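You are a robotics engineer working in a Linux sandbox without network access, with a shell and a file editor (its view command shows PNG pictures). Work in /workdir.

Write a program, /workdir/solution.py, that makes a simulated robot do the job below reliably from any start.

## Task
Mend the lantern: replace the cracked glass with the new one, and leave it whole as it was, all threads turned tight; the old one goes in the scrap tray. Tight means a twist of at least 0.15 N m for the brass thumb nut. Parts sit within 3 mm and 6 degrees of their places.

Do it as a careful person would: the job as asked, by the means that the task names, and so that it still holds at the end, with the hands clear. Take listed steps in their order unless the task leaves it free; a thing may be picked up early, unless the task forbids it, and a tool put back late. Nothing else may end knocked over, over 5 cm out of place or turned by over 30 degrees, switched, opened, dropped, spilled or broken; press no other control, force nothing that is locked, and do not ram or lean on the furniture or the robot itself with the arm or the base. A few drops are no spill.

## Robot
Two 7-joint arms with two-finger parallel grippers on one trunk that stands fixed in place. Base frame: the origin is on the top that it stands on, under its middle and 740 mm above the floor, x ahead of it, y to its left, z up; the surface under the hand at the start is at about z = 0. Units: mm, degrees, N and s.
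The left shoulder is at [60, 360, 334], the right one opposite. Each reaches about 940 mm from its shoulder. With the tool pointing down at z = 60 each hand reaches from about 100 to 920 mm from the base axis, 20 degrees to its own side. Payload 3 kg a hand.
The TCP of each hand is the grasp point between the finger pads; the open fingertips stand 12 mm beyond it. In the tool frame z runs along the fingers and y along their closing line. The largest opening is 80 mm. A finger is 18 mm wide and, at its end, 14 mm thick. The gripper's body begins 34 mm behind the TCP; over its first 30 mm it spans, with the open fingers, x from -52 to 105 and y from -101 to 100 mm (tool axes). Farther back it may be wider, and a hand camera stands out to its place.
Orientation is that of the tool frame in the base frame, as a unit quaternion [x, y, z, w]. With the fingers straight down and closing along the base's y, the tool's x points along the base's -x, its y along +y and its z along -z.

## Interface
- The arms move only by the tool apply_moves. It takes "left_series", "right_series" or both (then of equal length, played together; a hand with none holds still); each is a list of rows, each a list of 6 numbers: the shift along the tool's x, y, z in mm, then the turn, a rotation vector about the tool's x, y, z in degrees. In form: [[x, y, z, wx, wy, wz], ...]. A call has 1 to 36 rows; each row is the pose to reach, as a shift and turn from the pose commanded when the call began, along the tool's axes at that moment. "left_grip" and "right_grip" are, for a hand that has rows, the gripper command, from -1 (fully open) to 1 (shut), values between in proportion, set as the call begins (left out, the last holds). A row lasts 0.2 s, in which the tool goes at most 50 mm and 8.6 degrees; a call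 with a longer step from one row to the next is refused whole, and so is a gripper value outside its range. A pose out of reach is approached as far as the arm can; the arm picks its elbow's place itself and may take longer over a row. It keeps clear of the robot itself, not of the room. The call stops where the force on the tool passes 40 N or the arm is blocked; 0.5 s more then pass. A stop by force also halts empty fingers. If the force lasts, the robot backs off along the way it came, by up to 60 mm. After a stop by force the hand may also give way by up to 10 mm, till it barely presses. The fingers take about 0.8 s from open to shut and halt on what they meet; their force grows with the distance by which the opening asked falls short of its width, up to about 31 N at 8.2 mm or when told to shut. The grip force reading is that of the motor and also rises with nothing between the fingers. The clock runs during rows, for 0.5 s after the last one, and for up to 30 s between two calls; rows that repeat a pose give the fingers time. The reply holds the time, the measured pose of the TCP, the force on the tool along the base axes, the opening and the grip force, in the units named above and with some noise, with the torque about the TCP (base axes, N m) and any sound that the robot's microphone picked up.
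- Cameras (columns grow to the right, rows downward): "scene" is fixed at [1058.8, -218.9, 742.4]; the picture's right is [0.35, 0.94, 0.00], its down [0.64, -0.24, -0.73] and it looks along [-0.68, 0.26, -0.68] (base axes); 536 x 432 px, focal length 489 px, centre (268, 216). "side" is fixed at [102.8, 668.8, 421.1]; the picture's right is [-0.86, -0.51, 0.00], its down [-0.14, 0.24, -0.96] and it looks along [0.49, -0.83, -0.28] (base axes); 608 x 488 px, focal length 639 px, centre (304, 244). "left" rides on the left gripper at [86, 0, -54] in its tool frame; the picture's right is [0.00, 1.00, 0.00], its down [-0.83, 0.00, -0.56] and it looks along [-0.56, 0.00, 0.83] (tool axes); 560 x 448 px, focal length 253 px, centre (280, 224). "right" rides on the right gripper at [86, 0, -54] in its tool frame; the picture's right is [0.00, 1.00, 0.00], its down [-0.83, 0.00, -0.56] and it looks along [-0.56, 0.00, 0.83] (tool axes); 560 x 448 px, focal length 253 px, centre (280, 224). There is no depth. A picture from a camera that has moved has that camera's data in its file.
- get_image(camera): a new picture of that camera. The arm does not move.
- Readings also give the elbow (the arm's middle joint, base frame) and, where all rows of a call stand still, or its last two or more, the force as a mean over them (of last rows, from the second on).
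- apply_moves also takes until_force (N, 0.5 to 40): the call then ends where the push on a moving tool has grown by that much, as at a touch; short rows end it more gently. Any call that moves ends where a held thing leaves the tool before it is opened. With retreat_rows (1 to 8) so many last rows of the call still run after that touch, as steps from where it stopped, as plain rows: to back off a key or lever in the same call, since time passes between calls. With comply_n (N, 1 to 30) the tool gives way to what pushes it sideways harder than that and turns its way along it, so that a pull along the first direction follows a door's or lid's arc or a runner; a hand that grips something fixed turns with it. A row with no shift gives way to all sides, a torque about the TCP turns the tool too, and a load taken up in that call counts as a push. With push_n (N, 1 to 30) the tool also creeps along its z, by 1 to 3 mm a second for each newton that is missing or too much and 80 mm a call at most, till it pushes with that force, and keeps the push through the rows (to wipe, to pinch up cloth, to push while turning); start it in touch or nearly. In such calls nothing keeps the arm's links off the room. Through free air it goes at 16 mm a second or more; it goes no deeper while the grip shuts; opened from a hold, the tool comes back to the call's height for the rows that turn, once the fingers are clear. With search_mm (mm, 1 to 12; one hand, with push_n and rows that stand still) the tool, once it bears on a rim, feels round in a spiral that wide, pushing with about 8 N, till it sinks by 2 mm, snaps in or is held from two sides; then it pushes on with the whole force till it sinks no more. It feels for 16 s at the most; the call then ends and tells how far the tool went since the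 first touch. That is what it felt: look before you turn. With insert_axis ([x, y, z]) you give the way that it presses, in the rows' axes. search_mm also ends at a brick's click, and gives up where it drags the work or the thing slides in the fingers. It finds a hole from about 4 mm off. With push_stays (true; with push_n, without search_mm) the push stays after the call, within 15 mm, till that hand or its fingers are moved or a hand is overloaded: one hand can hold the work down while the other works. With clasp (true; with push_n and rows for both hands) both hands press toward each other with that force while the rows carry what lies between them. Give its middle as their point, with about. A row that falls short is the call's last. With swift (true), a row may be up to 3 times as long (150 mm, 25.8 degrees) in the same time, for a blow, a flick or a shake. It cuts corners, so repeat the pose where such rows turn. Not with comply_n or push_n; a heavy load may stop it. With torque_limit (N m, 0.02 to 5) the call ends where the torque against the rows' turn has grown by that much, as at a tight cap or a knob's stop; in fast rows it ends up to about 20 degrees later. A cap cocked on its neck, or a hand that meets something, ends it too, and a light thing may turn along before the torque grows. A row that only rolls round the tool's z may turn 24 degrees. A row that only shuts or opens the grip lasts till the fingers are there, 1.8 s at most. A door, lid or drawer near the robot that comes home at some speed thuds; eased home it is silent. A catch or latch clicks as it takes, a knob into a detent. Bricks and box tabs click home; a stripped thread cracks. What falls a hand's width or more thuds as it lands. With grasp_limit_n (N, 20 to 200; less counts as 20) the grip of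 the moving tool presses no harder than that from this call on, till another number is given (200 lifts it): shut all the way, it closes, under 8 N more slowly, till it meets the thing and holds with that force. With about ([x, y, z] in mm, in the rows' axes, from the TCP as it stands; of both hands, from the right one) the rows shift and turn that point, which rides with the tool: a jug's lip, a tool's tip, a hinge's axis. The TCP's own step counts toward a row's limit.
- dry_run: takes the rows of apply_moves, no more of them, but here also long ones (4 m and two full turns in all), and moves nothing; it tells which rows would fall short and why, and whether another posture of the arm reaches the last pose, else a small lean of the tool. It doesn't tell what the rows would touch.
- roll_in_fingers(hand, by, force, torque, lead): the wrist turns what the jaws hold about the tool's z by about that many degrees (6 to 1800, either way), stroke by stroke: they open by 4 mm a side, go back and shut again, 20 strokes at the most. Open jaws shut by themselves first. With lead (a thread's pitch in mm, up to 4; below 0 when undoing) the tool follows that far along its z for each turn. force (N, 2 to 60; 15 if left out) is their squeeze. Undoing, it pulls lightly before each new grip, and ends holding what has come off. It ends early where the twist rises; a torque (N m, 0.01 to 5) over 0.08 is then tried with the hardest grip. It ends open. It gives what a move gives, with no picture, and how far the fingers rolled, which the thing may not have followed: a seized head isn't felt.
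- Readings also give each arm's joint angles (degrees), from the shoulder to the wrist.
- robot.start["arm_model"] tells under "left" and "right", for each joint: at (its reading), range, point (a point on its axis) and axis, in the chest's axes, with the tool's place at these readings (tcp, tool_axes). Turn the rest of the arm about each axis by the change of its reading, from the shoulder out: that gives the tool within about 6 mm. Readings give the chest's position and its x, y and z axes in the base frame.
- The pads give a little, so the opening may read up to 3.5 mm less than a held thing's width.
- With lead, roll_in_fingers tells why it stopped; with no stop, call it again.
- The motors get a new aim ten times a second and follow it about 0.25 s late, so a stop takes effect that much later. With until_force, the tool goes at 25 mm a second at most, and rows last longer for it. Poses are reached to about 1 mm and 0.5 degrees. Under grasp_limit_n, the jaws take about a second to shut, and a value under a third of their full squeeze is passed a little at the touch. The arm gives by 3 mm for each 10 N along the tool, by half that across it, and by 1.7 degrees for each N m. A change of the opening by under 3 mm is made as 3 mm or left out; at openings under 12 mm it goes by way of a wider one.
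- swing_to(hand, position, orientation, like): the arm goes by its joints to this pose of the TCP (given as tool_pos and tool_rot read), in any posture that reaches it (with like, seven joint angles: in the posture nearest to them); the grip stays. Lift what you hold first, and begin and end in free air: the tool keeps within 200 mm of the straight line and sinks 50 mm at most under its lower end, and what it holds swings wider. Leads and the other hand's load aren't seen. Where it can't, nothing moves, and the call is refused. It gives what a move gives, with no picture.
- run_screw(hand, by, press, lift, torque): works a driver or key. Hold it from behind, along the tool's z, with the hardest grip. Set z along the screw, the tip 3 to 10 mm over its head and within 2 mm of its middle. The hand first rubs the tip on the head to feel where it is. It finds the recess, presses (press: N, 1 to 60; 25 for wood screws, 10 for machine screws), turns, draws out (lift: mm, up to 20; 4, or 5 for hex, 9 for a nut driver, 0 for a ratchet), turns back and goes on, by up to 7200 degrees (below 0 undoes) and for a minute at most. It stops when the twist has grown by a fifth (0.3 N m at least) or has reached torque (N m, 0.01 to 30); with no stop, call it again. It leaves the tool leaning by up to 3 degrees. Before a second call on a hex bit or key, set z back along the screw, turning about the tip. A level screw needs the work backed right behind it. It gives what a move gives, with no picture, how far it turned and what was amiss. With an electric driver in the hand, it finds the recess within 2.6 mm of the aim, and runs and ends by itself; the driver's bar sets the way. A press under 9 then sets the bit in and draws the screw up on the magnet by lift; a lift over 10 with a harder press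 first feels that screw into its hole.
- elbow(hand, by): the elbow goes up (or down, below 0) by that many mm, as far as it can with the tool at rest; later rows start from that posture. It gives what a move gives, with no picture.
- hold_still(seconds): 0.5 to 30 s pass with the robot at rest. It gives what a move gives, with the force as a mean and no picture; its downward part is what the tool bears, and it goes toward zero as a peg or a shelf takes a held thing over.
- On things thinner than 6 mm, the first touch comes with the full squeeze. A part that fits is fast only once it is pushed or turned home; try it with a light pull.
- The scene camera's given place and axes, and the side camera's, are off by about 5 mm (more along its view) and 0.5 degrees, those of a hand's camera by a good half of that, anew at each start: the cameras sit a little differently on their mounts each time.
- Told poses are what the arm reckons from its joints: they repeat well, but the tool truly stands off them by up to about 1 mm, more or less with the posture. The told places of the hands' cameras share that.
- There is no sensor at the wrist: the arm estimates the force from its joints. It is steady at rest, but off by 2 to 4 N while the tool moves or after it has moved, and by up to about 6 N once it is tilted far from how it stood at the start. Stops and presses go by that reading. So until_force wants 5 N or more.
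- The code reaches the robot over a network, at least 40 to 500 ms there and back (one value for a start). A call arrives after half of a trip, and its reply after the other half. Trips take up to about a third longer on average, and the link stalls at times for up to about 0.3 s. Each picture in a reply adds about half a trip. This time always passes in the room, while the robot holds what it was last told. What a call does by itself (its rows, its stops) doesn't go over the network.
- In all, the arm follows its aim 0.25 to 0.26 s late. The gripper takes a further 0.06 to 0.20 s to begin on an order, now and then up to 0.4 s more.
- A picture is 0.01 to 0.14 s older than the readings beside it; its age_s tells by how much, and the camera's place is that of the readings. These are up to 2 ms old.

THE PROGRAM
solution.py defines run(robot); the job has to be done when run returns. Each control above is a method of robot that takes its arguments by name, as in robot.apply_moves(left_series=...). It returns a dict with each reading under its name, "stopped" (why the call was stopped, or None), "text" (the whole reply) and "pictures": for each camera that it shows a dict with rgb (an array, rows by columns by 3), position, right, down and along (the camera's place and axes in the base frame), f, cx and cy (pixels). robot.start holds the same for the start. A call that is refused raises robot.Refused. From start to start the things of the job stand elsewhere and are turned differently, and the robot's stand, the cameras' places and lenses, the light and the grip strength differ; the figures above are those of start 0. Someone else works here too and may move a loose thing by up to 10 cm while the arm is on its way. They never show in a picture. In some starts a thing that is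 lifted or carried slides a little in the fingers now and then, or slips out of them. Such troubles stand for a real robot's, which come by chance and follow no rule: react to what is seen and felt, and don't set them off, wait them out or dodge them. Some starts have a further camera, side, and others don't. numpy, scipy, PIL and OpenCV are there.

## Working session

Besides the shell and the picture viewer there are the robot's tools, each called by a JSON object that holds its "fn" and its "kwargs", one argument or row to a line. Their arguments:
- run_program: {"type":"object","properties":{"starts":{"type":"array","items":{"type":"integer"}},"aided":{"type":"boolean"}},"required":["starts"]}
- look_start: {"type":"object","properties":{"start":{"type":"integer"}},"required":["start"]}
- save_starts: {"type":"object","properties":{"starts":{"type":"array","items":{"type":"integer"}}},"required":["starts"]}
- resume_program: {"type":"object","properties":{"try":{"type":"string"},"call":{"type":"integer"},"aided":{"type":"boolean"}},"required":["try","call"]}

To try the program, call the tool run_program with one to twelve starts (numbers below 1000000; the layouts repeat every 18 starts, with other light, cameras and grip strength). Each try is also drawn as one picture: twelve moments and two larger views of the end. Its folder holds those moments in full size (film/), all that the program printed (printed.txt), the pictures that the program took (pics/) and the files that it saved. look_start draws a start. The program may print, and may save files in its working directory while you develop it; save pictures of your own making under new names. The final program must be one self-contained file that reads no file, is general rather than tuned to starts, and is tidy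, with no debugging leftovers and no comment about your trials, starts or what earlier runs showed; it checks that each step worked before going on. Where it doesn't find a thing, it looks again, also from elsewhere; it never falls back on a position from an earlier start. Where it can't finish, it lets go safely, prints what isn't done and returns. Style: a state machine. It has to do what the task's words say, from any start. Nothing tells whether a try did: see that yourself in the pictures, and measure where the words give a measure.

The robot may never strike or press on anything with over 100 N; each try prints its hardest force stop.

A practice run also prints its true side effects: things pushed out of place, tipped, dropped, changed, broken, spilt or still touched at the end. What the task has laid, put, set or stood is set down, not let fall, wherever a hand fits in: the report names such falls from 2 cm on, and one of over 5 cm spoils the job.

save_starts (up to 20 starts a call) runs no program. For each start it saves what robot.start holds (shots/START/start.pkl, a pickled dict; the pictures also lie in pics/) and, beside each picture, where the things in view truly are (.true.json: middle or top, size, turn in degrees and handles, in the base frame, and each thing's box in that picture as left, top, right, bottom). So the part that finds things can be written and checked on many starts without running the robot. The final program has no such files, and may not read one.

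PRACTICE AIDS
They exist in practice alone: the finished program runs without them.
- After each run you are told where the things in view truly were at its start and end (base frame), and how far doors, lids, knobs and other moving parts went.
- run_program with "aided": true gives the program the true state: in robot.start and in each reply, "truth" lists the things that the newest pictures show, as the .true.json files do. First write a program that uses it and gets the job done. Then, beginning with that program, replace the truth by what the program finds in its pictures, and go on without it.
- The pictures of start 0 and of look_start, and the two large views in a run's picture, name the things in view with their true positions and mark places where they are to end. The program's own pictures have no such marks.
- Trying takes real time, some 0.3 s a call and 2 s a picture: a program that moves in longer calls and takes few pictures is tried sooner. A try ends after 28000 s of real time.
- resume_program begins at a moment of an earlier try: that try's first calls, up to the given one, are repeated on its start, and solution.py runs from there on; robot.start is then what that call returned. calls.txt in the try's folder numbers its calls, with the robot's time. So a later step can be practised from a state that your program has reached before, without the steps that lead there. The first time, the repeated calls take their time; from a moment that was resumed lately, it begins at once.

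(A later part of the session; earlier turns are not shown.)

```bash
cd /workdir; cat dev/p3_arm.py
```

```text
# ---------------------------------------------------------------------------------- clearance

# What stands in the room: a rectangle widened by a radius.  Its top rises from front to back; it is so deep under that.
Block = namedtuple("Block", "pose half_x half_y radius front back deep", defaults=[1000.0])


def post(place, radius, top, deep=1000.0):
    return Block(Pose.upright(at_height(place, 0)), 0.0, 0.0, radius, top, top, deep)


def wall(start, end, radius, top):
    pose = Pose.upright(at_height((start + end) / 2, 0), bearing(end - start))
    return Block(pose, length(end - start) / 2, 0.0, radius, top, top)


def leaflet_blocks(pose):
    """The leaning sheet, and the space between its ribs: under it and behind it."""
    width, depth, height = LEAFLET_SIZE
    behind = pose * Pose.upright((0, depth / 2 + RIB_BACK / 2, 0), 180.0)
    return [Block(pose, width / 2, depth / 2, 12.0, 10.0, height, 35.0),
            Block(pose, RIB_OFFSET, depth / 2, 12.0, 10.0, height),
            Block(behind, RIB_OFFSET, RIB_BACK / 2, 8.0, 10.0, height / 2)]


def level_discs(places, radius):
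    return np.c_[places, np.full(len(places), radius)][:, None]


def lowered(pose, discs):
    """Discs (x, y, z, radius) that lie across a pose's z, as level ones that reach as low."""
    sag = discs[:, 3:] * np.sin(np.radians(pose.tilt))
    return np.c_[pose(discs[:, :3]) - sag * UP, discs[:, 3]]


def lift_needed(discs, blocks, margin, under=False):
    """How far level discs must rise to clear the blocks; below 0 where they do.  With under, small ones may pass beneath."""
    floor = np.full(discs.shape[:-1], -1000.0)
    reach = discs[..., 3] + margin
    for block in blocks:
        local, ends = block.pose.inverse()(discs[..., :3]), (-block.half_y, block.half_y + 1e-3)
        near = length((abs(local[..., :2]) - [block.half_x, block.half_y]).clip(0)) < block.radius + reach
        if under:
            bottom = np.interp(local[..., 1] - reach, ends, (block.front, block.back)) - block.deep
            near &= (discs[..., 2] + 35.0 > bottom) | (discs[..., 3] > 40.0)
        floor = np.where(near, np.maximum(floor, np.interp(local[..., 1] + reach, ends, (block.front, block.back))), floor)
    return (floor + 0.6 * margin - discs[..., 2]).max(-1)


# The hand as discs in the tool's frame: body, back, camera and wrist.
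HAND = np.array([(x, y, -34, 18) for x in (-14, 14) for y in np.linspace(-84, 84, 8)]
                + [(-36, -10, -41, 16), (-36, 10, -41, 16), (48, 0, -34, 22), (74, 0, -34, 22), (88, 0, -46, 22), (80, 0, -70, 26)]
                + [(x, y, z, 26) for x in (-22, 22) for y in (-76, -25, 25, 76) for z in (-75, -120)] + [(0, 0, -165, 50)], float)


def fingers(opening):
    return np.array([(x, side * (opening / 2 + out), z, radius) for side in (-1, 1)
                     for x, out, z, radius in ((-2.5, 7, 12, 7.5), (2.5, 7, 12, 7.5), (0, 17, -10, 14))])


def off_table(pose, opening):
    return lowered(pose, fingers(opening))[:, 2].min() > 1.5 and lowered(pose, HAND)[:, 2].min() > 8.0


# ---------------------------------------------------------------------------------- the arms

class Trouble(Exception):
    """A step did not work."""


class OutOfSight(Trouble):
    """The lantern or the tray has to be looked for again."""


def line(start, end, step, turn_step=7.5):
    """Poses along the straight way from a pose (left out) to another."""
    shift = end.place - start.place
    rotation = Rotation.from_matrix(end.axes @ start.axes.T).as_rotvec(degrees=True)
    count = int(max(length(shift) / step, length(rotation) / turn_step)) + 1
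    return [Pose(start.place + t * shift, turn(t * rotation) @ start.axes) for t in np.arange(1, count + 1) / count]


class Arm:
    """One arm with its hand and camera.  The aim is the pose last commanded."""
    UPPER_ARM, FOREARM, WRIST_BACK, WRIST_UP = 326.6, 392.8, 88.0, 207.0
    MAX_ROWS, WIDE, MARGIN, SLIDE, CRUISE = 36, 80.0, 14.0, 9.0, 260.0
    DETOURS = ((0, 0), (-90, 0), (90, 0), (0, -90), (0, 90), (-180, 0), (0, -180), (0, 180))

    def __init__(self, robot, readings, side):
        self.robot, self.readings, self.side = robot, readings, side
        self.outward = 1.0 if side == "left" else -1.0
        model = readings["arm_model"][side]
        self.shoulder = Pose(readings["chest position"], np.array(readings["chest axes"]).T)(model["point"][1])
        self.roll_range = model["range"][6]
        self.camera, self.aim, self.load, self.parked = Camera(), self.pose, None, None
        self.aside = self.polar(self.aim.place)[1] + 20 * self.outward

    def reading(self, name):
        return np.array(self.readings[f"{self.side}_{name}"], float)

    @property
    def pose(self):
        return Pose(self.reading("tool_pos"), Rotation.from_quat(self.reading("tool_rot")).as_matrix())

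    @property
    def opening(self):
        return float(self.reading("grip_width"))

    def polar(self, place):
        """Distance and direction of a place from the shoulder, seen from above."""
        offset = at_height(place, 0) - at_height(self.shoulder, 0)
        return float(length(offset)), float(bearing(offset))

    def out_at(self, distance, direction, z):
        return at_height(self.shoulder + distance * heading(direction), z)

    def kept_out(self, place):
        """A place, moved out from the shoulder so far that the elbow does not go back, where no camera sees the room."""
        distance, direction = self.polar(place)
        return self.out_at(max(distance, np.interp(place[2], (150, 240, 450), (320, 380, 450))), direction, place[2])

    def roll(self, pose):
        """About what the last joint reads at a pose."""
        middle = np.mean(self.roll_range)
        return middle + wrap(self.outward * (pose.yaw - self.polar(pose.place)[1]) - middle)

    def wrist(self, pose):
        """About where the forearm ends: behind the hand, and set off toward the shoulder."""
        up, back = -pose.axes[:, 2], -heading(self.polar(pose.place)[1])
        return pose.place + self.WRIST_UP * up + self.WRIST_BACK * (back - (back @ up) / (1 + up[2]) * (up + UP))

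    def spans(self, pose, slack=0.0):
        """Whether a pose lies in the arm's range, the rest of the robot left aside.  Poses on the way get some slack."""
        spare = max(3.0, (180.0 - pose.tilt - slack) / 2)
        return (self.polar(pose.place)[0] > 270 - 2 * slack
                and 220 - slack < length(self.wrist(pose) - self.shoulder) < 700 + slack
                and self.roll_range[0] + spare < self.roll(pose) < self.roll_range[1] - spare)

    def serves(self, place):
        return 290 < self.polar(place)[0] < 750

    def limbs(self, whole):
        """The arm's fixed column or all of it, as it hides things in pictures."""
        foot, elbow, wrist = at_height(self.shoulder, 40), self.reading("elbow"), self.wrist(self.pose)
        limbs = [(foot - [30, 0, 0], foot, 95), (at_height(foot, 100), self.shoulder, 80)]
        if whole:
            limbs += [(self.shoulder, elbow, 80), (elbow, wrist, 70), (wrist, self.pose([0, 0, -60]), 90)]
        return limbs

    def discs(self, pose, opening, slide=0.0, slim=False):
        """The underside of hand, forearm and load at a pose, if the load slides down by so much."""
        wrist = self.wrist(pose)
        span = length(self.shoulder - wrist)
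        along = (self.shoulder - wrist) / span
        across = (UP - along * along[2]) / length(along[:2])
        cosine = np.clip((self.FOREARM ** 2 + span ** 2 - self.UPPER_ARM ** 2) / (2 * self.FOREARM * span), -1, 1)
        forearm, sideways = cosine * along + np.sqrt(1 - cosine ** 2) * across, np.cross(along, across)
        limb = [wrist + out * forearm + aside * sideways - 62 * UP
                for out in np.linspace(0, self.FOREARM, 6) for aside in ((-75, 0, 75) if out < 170 and not slim else (0,))]
        discs = [lowered(pose, np.r_[fingers(opening), HAND]), level_discs(limb, 55.0)[:, 0]]
        if self.load:
            discs.append(lowered((pose * self.load.held).raised(-slide), self.load.discs))
        return np.concatenate(discs)

    def rows(self, poses):
        rows, last = [], np.zeros(3)
        for pose in poses:
            step = self.aim.inverse() * pose
            rotation = Rotation.from_matrix(step.axes).as_rotvec(degrees=True)
            other_way = rotation * (1 - 360.0 / max(length(rotation), 1e-9))
            last = min(rotation, other_way, key=lambda way: length(way - last))
            rows.append([round(float(value), 3) + 0.0 for value in np.r_[step.place, last]])
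        return rows

    def call(self, control, **arguments):
        try:
            reply = getattr(self.robot, control)(**arguments)
        except self.robot.Refused as refusal:
            raise Trouble(f"{control} was refused: {refusal}") from refusal
        self.readings.update(reply)
        return reply

    def reaches(self, poses):
        """How many of the poses, one after the other, the robot itself finds in reach and clear of its body."""
        try:
            text = self.robot.dry_run(**{f"{self.side}_series": self.rows(poses)})["text"]
        except self.robot.Refused:
            return 0
        short = re.search(r"fall short: row (\d+)", text)
        return len(poses) if "every row is in reach" in text else int(short[1]) - 1 if short else 0

    def play(self, poses, opening=None, **options):
        """Sends the tool through poses.  Tells whether a limit given in the options ended the move."""
        self.parked, feeling = None, bool(options)
        if opening is not None:
            options[f"{self.side}_grip"] = float(np.clip(1 - 2 * opening / self.WIDE, -1, 1))
        for first in range(0, len(poses), self.MAX_ROWS):
            batch = poses[first:first + self.MAX_ROWS]
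            reply = self.call("apply_moves", **{f"{self.side}_series": self.rows(batch)}, **options)
            astray = length(self.pose.place - batch[-1].place) > 8.0
            self.aim = self.pose if reply["stopped"] or astray or "push_n" in options else batch[-1]
            slipped = "left the tool" in str(reply["stopped"])
            if self.load and (slipped or not self.load.fits(self.opening)):
                part, self.load = self.load, None
                part.lose(self.pose.place)
                raise Trouble(f"the {part.name} left the fingers")
            if reply["stopped"] and feeling and not slipped:
                return True
            if reply["stopped"] or (astray and not feeling):
                raise Trouble(f"the {self.side} arm did not get there: {reply['stopped'] or 'out of reach'}")
        return False

    def grip(self, opening):
        self.play([self.aim], opening)

    def move(self, goal, step=25.0):
        self.play(line(self.aim, goal, step) + [goal])

    def settle(self, goal):
        """Moves to a pose in free air, and corrects for what the arm falls short."""
        for _ in range(3):
            self.aim = self.pose
            self.move(goal, 15.0)
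            if length(self.pose.place - goal.place) < 0.35:
                break

    def feel_to(self, goal, step, force):
        """Moves to a pose unless it meets something, and tells whether it did."""
        return self.play(line(self.aim, goal, step), until_force=force)

    def feel(self, rise, step, force):
        return self.feel_to(self.aim.raised(rise), step, force)

    def rolled(self, yaw, step=23.5):
        """Poses that only roll the hand from its aim to a yaw."""
        angle = wrap(self.aim.yaw - yaw)
        count = int(abs(angle) / step) + 1
        return [self.aim.turned(angle * t * UP) for t in np.arange(1, count + 1) / count]

    def route(self, goal, blocks, opening, detour, rolling):
        """Poses from the aim to a goal: round the shoulder, and over the blocks with a margin.

        The detour goes outward and sideways; rolling is the stretch of the way in which the hand rolls.
        A load is carried no higher than it has to be; an empty hand keeps over the height of loose parts if it can,
        but one that leans rises only as it comes upright.
        """
        start, step = self.aim, 15.0 if self.load else 36.0
        (r0, a0), (r1, a1) = self.polar(start.place), self.polar(goal.place)
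        roll = self.outward * (self.roll(goal) - self.roll(start))
        leans = [Rotation.from_matrix(Pose.downward(p.place, p.yaw).axes.T @ p.axes).as_rotvec(degrees=True)
                 for p in (start, goal)]
        way = np.hypot(abs(r1 - r0) + np.pi * abs(detour[0]), np.radians(abs(a1 - a0)) * max(r0, r1) + np.pi * abs(detour[1]))
        t = np.linspace(0, 1, int(max(way / step, (abs(a1 - a0 + roll) + length(leans[1] - leans[0])) / 8.0)) + 2)
        radii = r0 + t * (r1 - r0) + detour[0] * np.sin(np.pi * t)
        angles = a0 + t * (a1 - a0) + np.degrees(detour[1] / max(r0, r1)) * np.sin(np.pi * t)
        yaws = start.yaw + angles - a0 + roll * np.interp(t, rolling, (0, 1))
        level = np.clip(0.0 if self.load else self.CRUISE, *sorted([start.place[2], goal.place[2]]))
        heights = np.minimum(np.linspace(start.place[2] if length(leans[0]) > 15 else level, level, len(t)), level)
        poses = [Pose.downward(self.out_at(radius, angle, z), yaw).turned(lean)
                 for radius, angle, z, yaw, lean in zip(radii, angles, heights, yaws, np.linspace(*leans, len(t)))]
        discs = np.array([self.discs(pose, opening, self.SLIDE) for pose in poses])
        lifts = np.maximum(lift_needed(discs, blocks, self.MARGIN), 8.0 - discs[..., 2].min(-1))
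        lifts = ndimage.maximum_filter1d(lifts.clip(0), 3)
        lifts = np.minimum(np.maximum.accumulate(lifts), np.maximum.accumulate(lifts[::-1])[::-1])
        path = [start]
        for pose in [pose.raised(lift) for pose, lift in zip(poses, lifts)] + [goal]:
            rise = pose.place[2] - path[-1].place[2]
            if abs(rise) > 10.0:
                corner = path[-1].raised(rise) if rise > 0 else pose.raised(-rise)
                path += line(path[-1], corner, 1.3 * step, 8.3) + [corner]
            path += line(path[-1], pose, 1.3 * step, 8.3)
        return path[1:] + [goal]

    def plan(self, poses, blocks, opening, cost):
        """The cheapest way to the first of some poses from which the others can be reached too, or None."""
        if not all(self.spans(pose) for pose in poses):
            return None
        far = length(poses[0].place[:2] - self.aim.place[:2]) > 80
        even = [(detour, (0, 1)) for detour in self.DETOURS[:None if far else 1]]
        uneven = [(detour, rolling) for detour in self.DETOURS[:5] for rolling in ((0, 0.5), (0.5, 1))]
        for ways in (even, uneven):
            paths = [self.route(poses[0], blocks, opening, *way) for way in ways]
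            for path in sorted((path for path in paths if all(self.spans(pose, 15.0) for pose in path[2:])), key=cost)[:4]:
                chosen = np.unique(np.linspace(0, len(path) - 1, self.MAX_ROWS - len(poses)).round().astype(int))
                reached = self.reaches([path[i] for i in chosen] + poses)
                if reached >= len(chosen) - 2:
                    return path if reached == len(chosen) + len(poses) else None
        return None

    def parkings(self, target):
        """Poses in which this arm leaves a place to the other, the best first.  The last is off to its side.

        For a place close by, it stands in line with it: the shoulder's bulges then do not point toward it.
        """
        distance, toward = self.polar(target)
        stands = [(angle, radius, z) for angle, radius, z in ((wrap(toward + 180), 600, 500), (toward, 500, 700))
                  if distance < 300 and -60 < self.outward * angle < 115]
        return [Pose.downward(self.out_at(radius, angle, z), angle) for angle, radius, z in stands + [(self.aside, 430, 400)]]

    def elbow_sway(self):
        """How far the elbow stands beside the upright plane through shoulder and wrist."""
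        return float(abs((self.reading("elbow") - self.shoulder) @ unit(np.cross(self.wrist(self.pose) - self.shoulder, UP))))

    def raise_elbow(self):
        """Brings the elbow back up where it has drifted aside: the clearances count on that."""
        if self.elbow_sway() > 110.0:
            with suppress(Trouble):
                self.call("elbow", hand=self.side, by=300.0)

    def park(self, pose):
        self.move(Pose(at_height(self.aim.place, max(self.aim.place[2], 380.0)), self.aim.axes), 36.0)
        posture = [float(-self.outward * pose.yaw), 0.0, 0.0, 100.0, 0.0, 70.0, 0.0]
        self.call("swing_to", hand=self.side, position=pose.place.tolist(),
                  orientation=Rotation.from_matrix(pose.axes).as_quat().tolist(), like=posture)
        self.aim, self.parked = self.pose, pose
```

```bash
cd /workdir; cat dev/p4_place.py
```

```text
# ---------------------------------------------------------------------------------- the parts

class Where(Enum):
    """On the table a part stands upright; astray it lies anyhow, or on something."""
    LANTERN, HAND, TABLE, TRAY, ASTRAY, LOST = range(6)


class Part:
    """A loose part.  tiers are its radii up to given heights over its body; grip is the TCP's height over its underside.

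    held is its pose in the tool's frame, and span its width between the pads.  It is askew when it needs
    a new grip before it can be fitted.
    """

    def __init__(self, name, shape, body, tiers, seat, grip, width, opening):
        self.name, self.shape, self.body, self.seat = name, shape, body, np.array(seat, float)
        tiers = [(body.radius, z) for z in np.linspace(0, body.height, 2 + int(body.height / 35))] + tiers
        self.discs = np.array([(0, 0, z, radius) for radius, z in tiers])
        self.radius, self.height = body.radius, tiers[-1][1]
        self.grip, self.width, self.span, self.opening = grip, width, width, opening
        self.where, self.pose, self.held, self.askew, self.tight = Where.LANTERN, None, None, False, False

    def fits(self, opening):
        return abs(opening - self.span) < 4.5

    def lose(self, place):
        self.where, self.pose, self.span = Where.LOST, Pose.upright(at_height(place, 0)), self.width

    def middle(self, pose):
        return pose(self.body.height / 2 * UP)

    def flipped(self, pose):
        """The pose with the body in the same place, but the other way up."""
        return pose.backed(-self.body.height).turned((180, 0, 0))

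    def blocks(self, pose):
        lows, highs = lowered(pose, self.discs), lowered(pose, self.discs * (1, 1, 1, -1))
        return [post(low, low[3], high[2], high[2] - lows[:, 2].min()) for low, high in zip(lows, highs)]

    def clouds(self, pose):
        return [pose(np.r_[ring(radius + 2, -1, 16), ring(radius + 2, top + 1, 16)]) for _, _, top, radius in self.discs]


def make_nut(end):
    return Part("nut", NUT, NUT_BODY, [], (end * ROD_OFFSET, 0, NUT_SEAT), 15.0, 23.5, 44.0)


def make_roof():
    tiers = [(35.0, 7.0), (28.0, 11.5), (21.0, 16.0), (CHIMNEY_R, CHIMNEY_TOP), (10.0, ROOF_H)]
    return Part("roof", ROOF, ROOF_BODY, tiers, (0, 0, COLLAR_TOP), 38.0, 27.7, 60.0)


def make_glass(name, body):
    return Part(name, GLASS, body, [], (0, 0, FOOT_H), 97.0, 55.0, 80.0)


# ---------------------------------------------------------------------------------- the workplace

class Workplace:
    """The robot and what it knows of the table: where things are, how to see them and how to get there."""

    def __init__(self, robot):
        self.robot, self.readings = robot, dict(robot.start)
        self.arms = [Arm(robot, self.readings, side) for side in ("right", "left")]
        self.fixed = {name: Camera() for name in ("scene", "side") if name in robot.start["pictures"]}
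        self.main = self.arms[0]
        self.nuts, self.roof = [make_nut(1), make_nut(-1)], make_roof()
        self.old, self.new = make_glass("cracked glass", OLD_BODY), make_glass("new glass", NEW_BODY)
        self.new.where = Where.LOST
        self.parts = self.nuts + [self.roof, self.old, self.new]
        self.lantern = self.tray = self.leaflet = self.table = None

    def other(self, arm):
        return self.arms[1 - self.arms.index(arm)]

    def seat_of(self, part):
        return Pose.upright(self.lantern(part.seat), self.lantern.yaw)

    def pose_of(self, part):
        return self.seat_of(part) if part.where is Where.LANTERN else part.pose

    def blocks(self, without=()):
        """All that a hand must keep clear of.  without names parts, "lantern" or "tray"."""
        blocks = [post((0, 0), 60.0, 135.0)] + [post(arm.shoulder, 85.0, 100.0) for arm in self.arms]
        if self.leaflet:
            blocks += leaflet_blocks(self.leaflet)
        if self.tray and "tray" not in without:
            corners = self.tray(np.array([(-1, -1, 0), (1, -1, 0), (1, 1, 0), (-1, 1, 0)]) * (*TRAY_SIZE, 0) / 2)
            blocks += [wall(corners[i - 1], corners[i], 5.0, TRAY_H) for i in range(4)]
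        if self.lantern and "lantern" not in without:
            blocks += [post(self.lantern.place, radius, top)
                       for radius, top in ((FOOT_R, FOOT_H), (SEAT_R, SEAT_TOP), (CANDLE_R, CANDLE_TOP))]
            blocks += [post(self.lantern(nut.seat), *size)
                       for nut in self.nuts for size in ((COLLAR_R, COLLAR_TOP, 15.0), (ROD_R, ROD_TOP))]
        for part in self.parts:
            inside = part.where is Where.LANTERN and ("lantern" in without or not self.lantern)
            if part not in without and not inside and part.where not in (Where.HAND, Where.LOST):
                blocks += part.blocks(self.pose_of(part))
        return blocks

    def free_spots(self, part, arms, blocks):
        """Places on bare table where a part can stand, in range of the given arms: the best first, well apart.

        Good places are near the lantern, roomy, far from the table's edge, off the ways that the glasses go,
        and not beyond the tray.
        """
        places = grid(self.lantern.place, 540.0, 12.0)
        places = places[self.table.bare(places[:, None] + ring(part.radius + 8, 0, 12)).all(-1) & (places[:, 0] > 60)]
        for arm in self.arms:
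            distance = length(places - at_height(arm.shoulder, 0))
            places = places[(distance > 320) & (distance < 715) if arm in arms else distance > 270]
        discs, to_edge = level_discs(places, part.radius), self.table.edge_distance(places) - part.radius
        ends = [self.tray] + [self.new.pose] * (self.new.where is Where.TABLE)
        ways = [wall(self.lantern.place, at_height(end.place, 0), GLASS_R, 1.0) for end in ends]
        to_tray = length(np.linspace(self.lantern.place, places, 20) - self.tray.place).min(0)
        cost = (length(places - self.lantern.place) - 1.5 * to_edge.clip(0, 100) - 1.5 * to_edge.clip(0, 60)
                + 60 * (lift_needed(discs, ways, 14.0) > 0) + 150 * (to_tray < 110)
                + sum(45 * (lift_needed(discs, blocks, room) > 0) for room in (30, 50)))
        fine = (to_edge > 25) & (lift_needed(discs, blocks, 14.0) < 0)
        places, spots = places[fine][np.argsort(cost[fine])], []
        while len(places):
            spots.append(places[0])
            places = places[length(places - places[0]) > 40]
        return spots

    # ------------------------------------------------------------------ getting there

    def arms_for(self, *places):
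        """Both arms: first the one that serves the places better, the earlier ones counting more."""
        return sorted([self.main, self.other(self.main)], key=lambda arm: [not arm.serves(place) for place in places])

    def try_go(self, arm, choices, opening=None):
        """Moves to the first pose of the first choice (a list of poses) that the arm can do all of."""
        def cost(path):
            places = np.array([pose.place for pose in path])
            near_edge = (100 - self.table.edge_distance(places)).clip(0) / 25 if arm.load else 0
            return (1 + places[:, 2] / 150 + near_edge).sum()

        blocks = self.blocks()
        arm.raise_elbow()
        for poses in choices:
            path = arm.plan(poses, blocks, arm.opening if opening is None else opening, cost)
            if path:
                arm.play(path, opening)
                arm.raise_elbow()
                return poses
        return None

    def go(self, arm, choices, opening=None):
        """As try_go, but with the other arm making room."""
        for _ in self.making_room(arm, choices[0][0].place) if choices else ():
            poses = self.try_go(arm, choices, opening)
            if poses:
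                return poses
        raise Trouble(f"the {arm.side} arm finds no way")

    def making_room(self, arm, place):
        """Yields each time that the other arm has left a place to this one, in one way after another."""
        other = self.other(arm)
        if other.parked:
            yield
        for parking in other.parkings(place):
            if self.park(other, parking):
                yield

    def park(self, arm, parking):
        """Parks an arm, once the other has backed away from its shoulder.  Tells whether it moved."""
        if arm.parked and length(arm.parked.place - parking.place) < 30:
            return False
        other = self.other(arm)
        for room in (340, 520):
            if arm.polar(other.aim.place)[0] < room:
                toward, z = other.polar(other.aim.place)[1], other.aim.place[2]
                places = [other.out_at(420.0, toward + swing * other.outward, z) for swing in range(0, 91, 15)]
                poses = [Pose(place, turn(swing * UP) @ other.aim.axes)
                         for place in places if arm.polar(place)[0] > room and place[0] > 120 for swing in (0, -50, 50)]
                lifted = [pose.raised(max(self.lift_for(other, pose), 0.0)) for pose in poses]
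                self.try_go(other, [[pose] for pose in sorted(lifted, key=lambda pose: pose.place[2] // 100)])
            try:
                arm.park(parking)
                return True
            except Trouble as trouble:
                print(f"PARK: {trouble}")
        return False

    def lift_for(self, arm, pose):
        """How far a hand would have to rise from a pose to be well clear of everything."""
        return lift_needed(arm.discs(pose, arm.WIDE), self.blocks(), arm.MARGIN)

    def yaws_at(self, arm, place):
        """All yaws of the hand at a place, the easiest first."""
        yaws = arm.polar(place)[1] + np.arange(-180.0, 180.0, 12.0)
        return sorted(yaws, key=lambda yaw: abs(wrap(yaw - arm.aim.yaw)) + abs(arm.roll(Pose.downward(place, yaw)) + 20))

    def clear_choices(self, arm, poses, opening, distance, blocks, slim=False):
        """For those poses at which the hand is clear: a pose to come from, and the pose.  The roomiest come first.

        A load comes from above, an empty hand along its fingers; either from that distance at least.
        With slim, the last stretch has no room to spare for the forearm's sway.
        """
        choices, everything = {22.0: [], 12.0: [], 5.0: [], 2.0: []}, self.blocks()
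        for pose in filter(arm.spans, poses):
            if lift_needed(arm.discs(pose, opening, slim=slim), blocks, min(choices), under=True) >= 0:
                continue
            way = [(pose.raised if arm.load else pose.backed)(by) for by in np.arange(0, distance + 200, 25.0)]
            discs = np.array([arm.discs(stop, opening, slim=slim) for stop in way])
            for start in range(int(np.ceil(distance / 25.0)), len(way)):
                if lift_needed(arm.discs(way[start], opening), everything, 10.0) < 0:
                    margins = [margin for margin in choices if (lift_needed(discs[:start], blocks, margin, under=True) < 0).all()]
                    if margins and arm.spans(way[start]):
                        choices[max(margins)].append([way[start], pose])
                    break
        return sum(choices.values(), [])

    # ------------------------------------------------------------------ looking

    def view(self, name):
        picture = self.robot.get_image(camera=name)["pictures"][name]
        limbs = [MAST] + [limb for arm in self.arms for limb in arm.limbs(arm.side != name)]
        for arm in self.arms:
            if arm.side == name:
                load = arm.load.clouds(arm.pose * arm.load.held) if arm.load else ()
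                return View(picture, arm.camera, limbs, arm.pose, arm.opening, load)
        return View(picture, self.fixed[name], limbs)

    def look_round(self, arm, centre, stands, swings):
        """Views of a place from several sides.  stands are heights and distances to stand back, the best first."""
        views = []
        for _ in self.making_room(arm, centre):
            for swing in swings:
                yaws = arm.polar(centre)[1] + swing + np.array([0, -25, 25])
                poses = [Pose.downward(arm.kept_out(at_height(centre, z) - back * heading(yaw)), yaw)
                         for z, back in stands for yaw in yaws]
                if self.try_go(arm, [[pose] for pose in poses if self.lift_for(arm, pose) < 0], arm.WIDE):
                    views.append(self.view(arm.side))
            if len(views) > 1:
                break
        if arm.camera.wood is None:
            learn_wood(views, centre)
        return views

    def overview(self, arm, centre):
        return self.look_round(arm, centre, ((450, 120), (420, 220), (400, 0)), (0, -80, 80))

    def close_views(self, arm, centre, z):
        return self.look_round(arm, centre, ((z, 0), (z + 50, 0), (z + 50, 90), (z + 130, 130)), (70, 0, -70))

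    def calibrate(self, arm, shape, pose, freedom, z, more_views=()):
        """Learns how a hand's camera sits on its mount, from views round a thing; gives the thing's pose, or None."""
        self.park(self.other(arm), self.other(arm).parkings(pose.place)[0])
        views = self.close_views(arm, pose.place, z)
        result = fit(views + list(more_views), shape, pose, freedom, 12.0, arm.camera) if len(views) > 1 else None
        return result.pose if result and result.good else None

    def lantern_shape(self):
        heights = [nut.seat[2] if nut.where is Where.LANTERN else None for nut in self.nuts]
        return lantern_shape(self.roof.where is Where.LANTERN, heights, Where.LANTERN in (self.old.where, self.new.where))

    def refit_lantern(self, views, reach):
        """Brings the lantern's pose up to date, and tells whether the views show it."""
        result = fit(views, self.lantern_shape(), self.lantern, STANDING_TURNED)
        if not result.good:
            place = (find_lantern if self.roof.where is Where.LANTERN else find_foot)(views, self.lantern.place, reach)[0].place
            turns = [Pose.upright(place, self.lantern.yaw + swing) for swing in range(-48, 49, 6)]
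            result = best_fit(views, self.lantern_shape(), turns, STANDING_TURNED, 12.0)
        if result.good:
            self.lantern = result.pose
        return result.good

    def measure_lantern(self, view):
        """Brings the lantern's pose up to date, and gives how far it was off."""
        before = self.lantern
        if not self.refit_lantern([view], 130.0):
            raise OutOfSight("the lantern is not where it was")
        return max(length(self.lantern(nut.seat) - before(nut.seat)) for nut in self.nuts)

    def turn_about(self, nut, view):
        """How far the lantern has turned about a nut's rod; brings its pose up to date."""
        rod, shape = at_height(self.lantern(nut.seat), 0), self.lantern_shape()
        foot = shape._replace(edges=shape.edges[:1], enough=0.5)

        def swung(angle):
            return Pose.upright(rod, angle) * self.lantern.shifted(-rod)
        result = fit([view], foot, self.lantern, STANDING)
        if not result.good:
            result = best_fit([view], foot, [swung(angle) for angle in range(-80, 81, 8)], STANDING)
        if not result.good or abs(length(result.pose.place - rod) - ROD_OFFSET) > 4.0:
            raise Trouble("the lantern has moved")
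        angle = float(wrap(bearing(result.pose.place - rod) - bearing(self.lantern.place - rod)))
        self.lantern = swung(angle)
        return angle

    def find_tray(self, views, centre, reach):
        """Looks for the tray, and tells whether the views show it."""
        blocks = self.blocks(["tray", self.old])

        def allowed(places):
            return (self.table.edge_distance(places) > 0) & (lift_needed(level_discs(places, 55.0), blocks, 0.0) < 0)
        pose, score = find_tray(views, centre, reach, allowed)
        if score > 0.3:
            self.tray = pose
        return score > 0.3

    def apart_from_twin(self, part, middles):
        """Whether places are off that of the other part that looks like this one."""
        twins = [other.middle(self.pose_of(other)) for other in self.parts
                 if other is not part and other.shape is part.shape and other.where not in (Where.HAND, Where.LOST)]
        return np.all([length((middles - twin)[..., :2]) > part.radius for twin in twins], axis=0)

    def guesses(self, part, views, centre, reach, standing=False, ruled_out=()):
        """Where a part may be, going by some views: up to three poses with their scores, the best first."""
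        blocks = self.blocks([part])

        def allowed(middles):
            free = lift_needed(level_discs(middles, 0.0), blocks, 0.0) < part.radius / 4
            fresh = np.all([length(middles - place) > 0.6 * part.radius + 10 for place in ruled_out], axis=0)
            return free & fresh & self.apart_from_twin(part, middles)
        places = grid(centre, reach, part.body.step)
        places = places[self.table.edge_distance(places) > 0]
        if not views or not len(places):
            return []
        supports = lift_needed(level_discs(places, part.radius), blocks, 0.0).clip(0, ROD_TOP)
        return [found for found in find_body(views, part.body, places, supports, allowed, standing) if found[1] > 0.15][:3]

    def match(self, part, views, pose, freedom):
        """Fits a part's outline to views, from a rough pose.  A level roof's turn is told by its holes."""
        if part is not self.roof:
            return fit(views, part.shape, pose, freedom, 7.0)
        rim = fit(views, ROOF_RIM, pose, freedom, 16.0)
        if rim.pose.tilt > 12.0 or not rim.good:
            return rim
        turns = [rim.pose.turned(yaw * UP) for yaw in np.arange(0.0, 180.0, 7.5)]
        return best_fit(views, ROOF, turns, freedom[:5] + (20,), 6.0)

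    def likeliest(self, part, results):
        """The pose of the best of some fits of a part, or None if none is good."""
        good = [result for result in results if result.good and self.apart_from_twin(part, part.middle(result.pose))]
        return max(good, key=lambda result: result.support).pose if good else None

    def find_standing(self, part, views, centre, reach):
        """The pose in which views show a part standing at the centre's height, or None."""
        for guess, _ in self.guesses(part, views, centre, reach, standing=True):
            pose = self.likeliest(part, [self.match(part, views, guess.raised(centre[2]), STANDING)])
            if pose:
                return pose
        return None

    def measure(self, arm, part):
        """Brings a standing part's pose up to date from where the hand is, and gives how far it was off."""
        view, before = self.view(arm.side), self.pose_of(part)
        if part.where is Where.LANTERN:
            return self.measure_lantern(view)
        result = fit([view], part.shape, before, STANDING_TURNED if part is self.roof else STANDING, 6.0)
        pose = self.likeliest(part, [result]) or self.find_standing(part, [view], before.place, 130.0)
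        if not pose:
            part.lose(before.place)
            raise Trouble(f"the {part.name} does not stand where it should")
        swing = wrap(2 * (pose.yaw - before.yaw)) / 2 if part is self.roof else 0.0
        part.pose = Pose.upright(pose.place, before.yaw + swing)
        return length(pose.place - before.place)

    def lying_in_tray(self):
        """Poses of a glass that lies in the tray."""
        return [self.tray.turned(yaw * UP) * Pose((along - GLASS_H / 2, across, TRAY_FLOOR + GLASS_R), turn((0, 90, 0)))
                for yaw in (0, 90) for along in (-12, 0, 12) for across in range(-42, 43, 14)]

    def examine(self, arm, part, guess):
        """Takes a close look at where a part seems to be.  Gives its pose, or None."""
        middle = part.middle(guess)
        views = self.close_views(arm, middle, middle[2] + part.radius + 120)
        if len(views) < 2:
            return None
        found = self.guesses(part, views, middle, 50.0)
        poses = [guess] + [pose for pose, _ in found + self.guesses(part, views, middle, 50.0, standing=True)[:1]]
        if part in self.nuts:
            flats = [fit(views, face, Pose.upright(part.middle(pose)).raised(-NUT_H / 2), UPRIGHT)
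                     for pose in poses for face in (NUT, NUT_UNDERSIDE)]
            pose = self.likeliest(part, flats) or (found[0][0] if found and found[0][1] > 0.65 else None)
            return pose and self.nut_way_up(arm, part, views, pose)
        if part is not self.roof:
            poses += [Pose.tipped(middle, unit(guess.axes[:, 2] + 0.18 * lean)).backed(GLASS_H / 2) for lean in ring(1, 0, 6)]
            poses += self.lying_in_tray() if length((middle - self.tray.place)[:2]) < 90 else []
        pose = self.likeliest(part, [self.match(part, views, pose, ANYHOW) for pose in poses])
        return self.roof_way_up(views, pose) if pose and part is self.roof else pose

    def nut_way_up(self, arm, nut, views, pose):
        """A nut's pose, or that flipped: its underside is the face with the wider hole."""
        middle, flipped, against = nut.middle(pose), nut.flipped(pose), 0.0
        if pose.tilt > 40:
            swing = bearing(pose.axes[:, 2]) - arm.polar(middle)[1]
            stands = [(middle[2] + rise, back) for rise, back in ((35, 0), (70, 20), (130, 70))]
            views = self.look_round(arm, middle, stands, (swing, swing + 180))
        for view, (way, sign) in product(views, ((pose, 1), (flipped, -1))):
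            if unit(view.eye().place - middle) @ way.axes[:, 2] > 0.45:
                face = max((fit([view], shape, way, ANYHOW) for shape in (NUT, NUT_UNDERSIDE)), key=lambda result: result.support)
                against += sign * (face.support > 0.4) * (hole_radius(view, face.pose) - NUT_HOLE_R - 0.23)
        return flipped if against > 0 else pose

    def roof_way_up(self, views, pose):
        """The roof's pose, or that flipped: whichever has its chimney where views show one, or else resting on the table."""
        flipped = self.roof.flipped(pose)
        shown = [share(views, "is copper", way(np.outer((26, 32, 38, 44), UP)))[0] for way in (pose, flipped)]
        ring_height = flipped(ROOF_H * UP)[2]
        return flipped if ring_height > -10 and shown[1] - shown[0] > (-0.3 if ring_height < 22 else 0.3) else pose

    def note(self, part, pose):
        """Notes where a part has been found."""
        off_seat = pose.place - self.lantern(part.seat)
        ends = self.tray.inverse()(pose([np.zeros(3), part.height * UP]))
        part.where, part.pose = Where.ASTRAY, pose
        if part is self.old and (abs(ends[:, :2]) < np.array(TRAY_SIZE) / 2).all() and ends[:, 2].min() < TRAY_H:
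            part.where = Where.TRAY
        elif pose.tilt < 3.0 and length(off_seat[:2]) < 4.0 and abs(off_seat[2]) < 3.0:
            part.where = Where.LANTERN
        elif pose.tilt < 3.0 and pose.place[2] < 2.5:
            part.where, part.pose = Where.TABLE, Pose.upright(at_height(pose.place, 0), pose.yaw)

    def measure_load(self, arm, view):
        """Brings the pose of what a hand holds up to date; it may have slid down and swung between the pads.

        One view hardly tells a nut that has slid down from one that has slid sideways: down is taken as likelier.
        """
        part, view = arm.load, view.showing_load()
        freedom = (1, 6, 6, 6, 0.5, 6) if part is self.roof else (0.5 if part in self.nuts else 6, 0.5, 6, 0, 6, 0)
        slides = [Pose((0, 0, part.grip / 14 * down), turn((0, swing, 0))) for down in (0, 1, 2) for swing in range(-30, 31, 6)]
        result = fit([view], part.shape, view.tool * part.held, freedom, 5.0)
        if result.support < part.shape.enough + 0.2:
            other = best_fit([view], part.shape, [view.tool * slide * part.held for slide in slides], freedom, 5.0)
            result = other if other.support > result.support + 0.1 else result
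        if result.good and part.held.tilt > 110:
            part.held = view.tool.inverse() * result.pose
        off_grip = length(part.held(part.grip * UP))
        part.askew = part.askew or not result.good or part.held.tilt < 175.5 or off_grip > 5.0
```

```bash
cd /workdir; sed -n 1,330p dev/p5_job.py
```

```text
# ---------------------------------------------------------------------------------- the job

class State(Enum):
    """The states of the job; each value names the method that does the state's work."""
    SURVEY = "survey"
    LOOK_AGAIN = "look_again"
    SEARCH = "search"
    UNSCREW = "unscrew"
    PICK_UP = "pick_up"
    PUT_ASIDE = "put_aside"
    SCRAP = "scrap"
    SEAT_GLASS = "seat_glass"
    SEAT_ROOF = "seat_roof"
    SET_NUT = "set_nut"
    TIGHTEN = "tighten"
    INSPECT = "inspect"
    DONE = "done"


class Job(Workplace):
    """The state machine.  Each state checks its own work; the next follows from where the parts are.

    setbacks tells how often in a row the present step has failed: each new try goes a little differently.
    """
    MAX_TROUBLES, MAX_VISITS = {State.SEARCH: 3, State.INSPECT: 3}, 20
    STROKE, STROKE_OPENING, LAST_TURN = 35, 32.0, 10.0
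    UNDOING_TWIST, SEATING_TWIST, TIGHT_TWIST = 0.4, 0.25, 0.2  # N m
    STROKE_HEIGHT = 151.5  # any lower, and the back of the hand rubs on the chimney's ring
    LEANS = ((0, 0), (-12, 0), (-22, 0), (20, 0), (35, 0), (-32, 0),  # of the hand, and how far off the part's middle it grips
             (0, 4.5), (-12, 4.5), (-22, 4.5), (12, -4.5), (24, -4.5), (38, -4.5))
    TO_FLIP = ((-24, 0),)  # from this lean, the hand can turn a nut far enough to stand it on its side
    ON_ITS_SIDE = ((180, 0), (0, 20), (180, -20), (0, 36), (180, 10), (0, 0))  # the hand's yaw from the nut's axis, and its lean

    def __init__(self, robot):
        super().__init__(robot)
        self.surveyed = self.in_doubt = self.inspected = False
        self.troubles, self.visits, self.setbacks = Counter(), Counter(), 0

    def next_state(self):
        """The state that is due, and the part that it works on."""
        if not self.surveyed:
            return State.SURVEY, None
        due = self.part_due()
        for arm in self.arms:
            part = arm.load
            if part and self.in_doubt:
                return State.PUT_ASIDE, part
            if part is self.old and arm.serves(self.tray.place) and part.held.tilt > 150:
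                return State.SCRAP, part
            if part and part is due and self.goes_in(part) and arm is self.main and not part.askew:
                return {self.new: State.SEAT_GLASS, self.roof: State.SEAT_ROOF}.get(part, State.SET_NUT), part
            if part:
                return State.PUT_ASIDE, part
        if self.in_doubt:
            return State.LOOK_AGAIN, None
        for where, state in ((Where.LOST, State.SEARCH), (Where.ASTRAY, State.PICK_UP)):
            for part in self.parts:
                if part.where is where:
                    return state, part
        if due is None:
            return (State.DONE if self.inspected else State.INSPECT), None
        if due in self.nuts and due.where is Where.LANTERN:
            return (State.TIGHTEN if self.goes_in(due) else State.UNSCREW), due
        return State.PICK_UP, due

    def goes_in(self, part):
        """Whether a part's way is into the lantern, and not out of it."""
        return part is self.new or (part is not self.old and self.new.where is Where.LANTERN)

    def parts_left(self):
        """The parts that are not yet where they belong."""
        return ([self.old] * (self.old.where is not Where.TRAY)
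                + [part for part in (self.new, self.roof) if part.where is not Where.LANTERN]
                + [nut for nut in self.nuts if not nut.tight])

    def part_due(self):
        in_the_way = [part for part in self.nuts + [self.roof] if part.where is Where.LANTERN and not self.goes_in(part)]
        return next(iter(in_the_way + self.parts_left()), None)

    def run(self):
        step = self.next_state()
        while step[0] is not State.DONE:
            self.setbacks = self.troubles[step]
            if self.setbacks >= self.MAX_TROUBLES.get(step[0], 7) or self.visits[step] >= self.MAX_VISITS:
                return self.give_up()
            self.visits[step] += 1
            try:
                getattr(self, step[0].value)(step[1])
                self.troubles[step] = 0
            except Trouble as trouble:
                print(f"{step[0].name}: {trouble}")
                self.troubles[step] += 1
                self.in_doubt = self.in_doubt or isinstance(trouble, OutOfSight)
                self.recover()
            step = self.next_state()
        print("The lantern is mended, and the cracked glass is in the tray.")

    def holder(self, part):
        return next(arm for arm in self.arms if arm.load is part)

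    # ------------------------------------------------------------------ looking the job over

    def survey(self, _):
        fixed = [self.view(name) for name in self.fixed]
        pose, score = find_lantern(fixed + [self.view(arm.side) for arm in self.arms])
        centre = pose.place if score > 0.35 else WORK_CENTRE
        self.main = self.arms_for(centre)[0]
        arm, other = self.main, self.other(self.main)
        other.aside = 50 * other.outward
        self.park(other, other.parkings(centre)[-1])
        views = self.overview(arm, centre)
        pose, score = find_lantern(views) if views else (None, 0.0)
        if score < 0.35:
            raise Trouble("the lantern is not in sight")
        for one_camera in [views] + [[view] for view in fixed]:
            learn_wood(one_camera, pose.place)
        self.lantern = Pose.upright(pose.place, find_rod_line(views, pose.place))
        self.table = TableMap(views + fixed, pose.place, [arm.shoulder, other.shoulder])
        leaflet, score = find_leaflet(views + fixed, pose, self.table)
        self.leaflet = leaflet if score > 0.2 else None
        self.lantern = self.calibrate(arm, self.lantern_shape(), self.lantern, STANDING_TURNED, 240.0, views)
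        if not self.lantern:
            raise Trouble("the lantern could not be measured")
        if not self.find_tray(views + fixed, pose.place, 450.0):
            raise Trouble("the tray is not in sight")
        self.new.pose = self.find_standing(self.new, views, pose.place, 450.0)
        self.new.where = Where.TABLE if self.new.pose else Where.LOST
        self.look_for_room(arm)
        self.surveyed = True

    def look_for_room(self, arm):
        """While little bare table is known, looks at the stretch in the arm's range of which least has been seen."""
        for _ in range(2):
            if len(self.free_spots(self.roof, [arm], self.blocks())) < 12:
                places = [arm.out_at(450.0, direction, 0.0) for direction in np.arange(-60.0, 61.0, 15.0)]
                patches = [grid(place, 120.0, 20.0) for place in places]
                unseen = [np.sum((self.table.edge_distance(patch) > 0) & ~self.table.bare(patch)
                                 & (lift_needed(level_discs(patch, 0.0), self.blocks(), 0.0) < 0)) for patch in patches]
                self.table.add(self.overview(arm, places[int(np.argmax(unseen))]))

    def look_again(self, _):
        """Looks for the lantern and the tray from higher up, and from another side each time."""
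        visit = self.visits[State.LOOK_AGAIN, None]
        views = self.overview(self.main, self.lantern.place + 50 * (visit > 1) * heading(130.0 * visit))
        if not views or not self.refit_lantern(views, 250.0):
            raise Trouble("the lantern is not in sight")
        if self.old.where is not Where.TRAY and not self.find_tray(views + [self.view("scene")], self.tray.place, 250.0):
            raise Trouble("the tray is not in sight")
        self.in_doubt = False

    def search(self, part):
        """Looks for a part in its seat and where it was last, and then farther round."""
        last = part.pose.place if part.pose else self.lantern.place
        if length((last - self.lantern(part.seat))[:2]) < 40 and part.pose:
            pose = self.examine(self.main, part, self.seat_of(part))
            if pose:
                return self.note(part, pose)
        ruled_out = []
        round_about = last + 260 * heading(np.arange(0.0, 360.0, 72.0) + 25 * self.setbacks)
        for place in [last] + list(round_about[self.table.edge_distance(round_about) > 0]):
            for guess, _ in self.guesses(part, self.overview(self.arms_for(place)[0], place), place, 280.0, False, ruled_out):
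                pose = self.examine(self.arms_for(guess.place)[0], part, guess)
                if pose:
                    return self.note(part, pose)
                ruled_out.append(part.middle(guess))
        raise Trouble(f"the {part.name} is not in sight")

    # ------------------------------------------------------------------ picking up

    def between_rods(self, arm):
        """Yaws at which the fingers go down beside the glass and clear of the rods."""
        yaws = [self.lantern.yaw + end + swing for swing in (22, -22, 10, -10, 0) for end in (0, 180)]
        return sorted(yaws, key=lambda yaw: abs(arm.roll(Pose.downward(self.lantern.place, yaw)) + 45) > 140)

    def grasps(self, arm, part):
        """Poses of the hand in which it can take a part, in groups: the best group first."""
        pose = self.pose_of(part)
        axis, place = pose.axes[:, 2], pose(part.grip * UP)
        if part in self.nuts:
            place = part.middle(pose) + (part.grip - NUT_H / 2) * UP
            if 40 < pose.tilt < 140:
                return [[Pose.downward(place, bearing(axis) + end, lean)] for end, lean in self.ON_ITS_SIDE]
            return self.all_round(arm, Pose(place), self.TO_FLIP * (pose.tilt > 90) + self.LEANS)
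        if part.where is Where.LANTERN and part is not self.roof:
            return [[Pose.downward(place, yaw) for yaw in self.between_rods(arm)]]
        groups = []
        if 8 < pose.tilt < 100:
            ends = [pose] + [part.flipped(pose)] * (pose.tilt > 70 and part is not self.roof)
            groups += [[Pose.downward(end(part.grip * UP), bearing(end.axes[:, 2]) + 90 - 90 * side, side * portion * end.tilt)
                        for end in ends for side in (1, -1)] for portion in (0.5, 0.3, 0.7, 0.15, 0.9)]
        elif part is self.roof and pose.tilt < 100:
            across_holes = [Pose.downward(place, pose.yaw + side) for side in (90, -90)]
            groups += [sorted(across_holes, key=lambda hand: abs(arm.roll(hand) + 45))]
        if pose.tilt < 25 and part.where is not Where.LANTERN:
            groups += self.all_round(arm, Pose.tipped(place, axis), self.LEANS)
        if pose.tilt > 50 and part is self.roof:
            slope = unit(UP - axis[2] * axis)
            rim = [part.middle(pose) + (ROOF_R - 12) * unit(slope + aside * np.cross(axis, slope)) for aside in (0.0, -0.4, 0.4)]
            groups += [[Pose(at, np.c_[np.cross(slope, side * axis), side * axis, -slope]) for at in rim for side in (1, -1)]]
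        return groups

    def all_round(self, arm, frame, leans):
        """For each lean, the poses at all yaws of a hand that points down a frame's z."""
        return [[frame * Pose.downward(np.zeros(3), yaw, lean) * Pose((off, 0, 0)) for yaw in self.yaws_at(arm, frame.place)]
                for lean, off in leans]

    def go_for(self, arm, part):
        """Takes the open hand before a part; gives the pose at which it will grip, in the part's frame.

        After a trouble, other grasps come first.
        """
        blocks = self.blocks([part, "lantern"] if part.where is Where.LANTERN else [part])
        for opening, slim in ((part.opening, False), (part.width + 11, False), (part.width + 11, True)):
            choices = []
            for group in self.grasps(arm, part):
                tips = [lowered(pose, fingers(opening)) for pose in group]
                lifts = [np.clip(max(lift_needed(tip, blocks, 4.0), 2.5 - tip[:, 2].min()), 0, 5) for tip in tips]
                poses = [pose.raised(lift) for pose, lift in zip(group, lifts) if off_table(pose.raised(lift), opening)]
                choices += self.clear_choices(arm, poses, opening, 75.0, blocks, slim)[:8]
                if len(choices) > 8:
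                    break
            if len(choices) > 2 * (opening == part.opening):
                break
        first = 3 * self.setbacks % max(len(choices), 1)
        return self.pose_of(part).inverse() * self.go(arm, choices[first:] + choices[:first], opening)[1]

    def pick_up(self, part):
        goal = self.tray if part is self.old else self.lantern
        arms = self.arms_for(self.pose_of(part).place, goal.place)
        change = self.setbacks % 3 == 2 and arms[1].serves(self.pose_of(part).place)
        arm, standing = self.main if part.where is Where.LANTERN else arms[int(change)], part.where is not Where.ASTRAY
        if not arm.camera.calibrated and part.where is Where.TABLE:
            self.calibrate(arm, part.shape, part.pose, (2, 2, 0, 0, 0, 0), part.height + 110)
        for _ in range(3):
            grasp = self.go_for(arm, part)
            if not standing or self.measure(arm, part) < 6.0:
                break
        else:
            raise Trouble(f"the {part.name} does not stay put")
        pose = self.pose_of(part) * grasp
        arm.settle(pose.backed(length(arm.aim.place - pose.place)))
        if arm.feel_to(pose, 5.0, 7.0):
            arm.move(pose.backed(75.0), 10.0)
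            raise Trouble(f"the hand met something on its way to the {part.name}")
        if standing and self.measure(arm, part) > 4.0:
            raise Trouble(f"the {part.name} has moved")
        arm.settle(self.pose_of(part) * grasp)
        arm.grip(0.0)
        self.take(arm, part, self.pose_of(part))

    def out_from_under(self, arm, part):
        """The nearest pose back along the fingers at which nothing hangs over the hand."""
        poses, blocks = [arm.aim.backed(by) for by in range(0, 200, 10)], self.blocks([part])
        return next((pose for pose in poses if lift_needed(arm.discs(pose, arm.opening), blocks, 0.0) < 0), arm.aim)

    def take(self, arm, part, pose):
        """Lifts a part that lies between the shut fingers at a pose, till it is clear of what is round it."""
        tool, was = arm.pose, part.where
        part.span = ROOF_T if abs(tool.axes[:, 1] @ pose.axes[:, 2]) > 0.8 else part.width
        if not part.fits(arm.opening):
            raise Trouble(f"the fingers missed the {part.name}")
        if part is not self.roof:
            axis = pose.axes[:, 2] * (1 if part in self.nuts else -np.sign(pose.axes[:, 2] @ tool.axes[:, 2]))
            across = tool.axes[:, 1] - (tool.axes[:, 1] @ axis) * axis
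            pose = Pose(part.middle(pose), np.c_[np.cross(unit(across), axis), unit(across), axis]).backed(part.height / 2)
        out = self.out_from_under(arm, part) if was is not Where.LANTERN else arm.aim
        part.held, part.where, part.askew, arm.load = tool.inverse() * pose, Where.HAND, was is Where.ASTRAY, part
        rise = max(lift_needed(lowered(out * part.held, part.discs), self.blocks(), 0.0) + 11.0, 16.0)
        if arm.play(line(arm.aim, out, 5.0) + line(out, out.raised(rise), 5.0), until_force=12.0):
            arm.feel_to(tool, 3.0, 6.0)
            self.let_go(arm, was)
            raise Trouble(f"the {part.name} sticks")
        self.measure_load(arm, self.view(arm.side))

    # ------------------------------------------------------------------ setting down

    def let_go(self, arm, where):
        """Opens the hand and draws it clear of the part."""
        part, arm.load = arm.load, None
        pose, opening = arm.pose * part.held, min(part.opening, part.span + 20)
        part.pose = Pose.upright(at_height(pose.place, TRAY_FLOOR * (where is Where.TRAY)), pose.yaw)
        part.where, part.span = where, part.width
        arm.grip(opening)
        arm.move(arm.aim.backed(part.height - part.grip + 60), 12.0)

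    @staticmethod
    def holding_at(arm, place, yaw):
        """The pose of a hand with the given yaw in which its load stands at a place.

        The load is as nearly upright as the hand can hold it without touching the table.
        """
        part = arm.load
        righting = (180.0 - part.held.tilt) * unit(np.cross(part.held.axes[:, 2], -UP))
        for portion in np.linspace(1, 0, 91):
            pose = Pose.downward(np.zeros(3), yaw).turned(portion * righting)
            carried = pose * part.held
            pose = pose.shifted(place - at_height(carried.place, lowered(carried, part.discs)[:, 2].min()))
            if off_table(pose, part.span + 20):
                break
        return pose

    @staticmethod
    def underside(arm):
        """The height of the load's lowest point."""
        carried = arm.pose * arm.load.held
        sag = max(np.sin(np.radians(carried.tilt)) - 0.026, 0.0)
        return (carried(arm.load.discs[:, :3])[:, 2] - sag * arm.load.discs[:, 3]).min()

    def lower(self, arm, z, slack=5.0):
        """Lowers the load till it bears on something, and gives how far over the height z that is."""
        gap = self.underside(arm) - z
        touched = gap > slack + 4 and arm.feel(slack + 3 - gap, 3.0, 7.0)
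        if not touched and not arm.feel(z - slack - self.underside(arm), 1.2, 6.0):
            return -slack
        return self.underside(arm) - z

    def set_down(self, arm, place, where):
        """Stands the load at the place that it hangs over, lets go, and sees that it stands."""
        part = arm.load
        self.measure_load(arm, self.view(arm.side))
        arm.move(self.holding_at(arm, place, arm.aim.yaw).raised(max(self.underside(arm) - place[2], 15.0)))
        if not -7.0 < self.lower(arm, place[2], 7.0) < 4.0:
            self.measure_load(arm, self.view(arm.side))
            if self.lower(arm, place[2], 18.0) <= -18.0:
                raise Trouble(f"there is nothing to stand the {part.name} on")
        tipping = part in self.nuts and (arm.pose * part.held).tilt > 20
        self.let_go(arm, where)
        if tipping:
```

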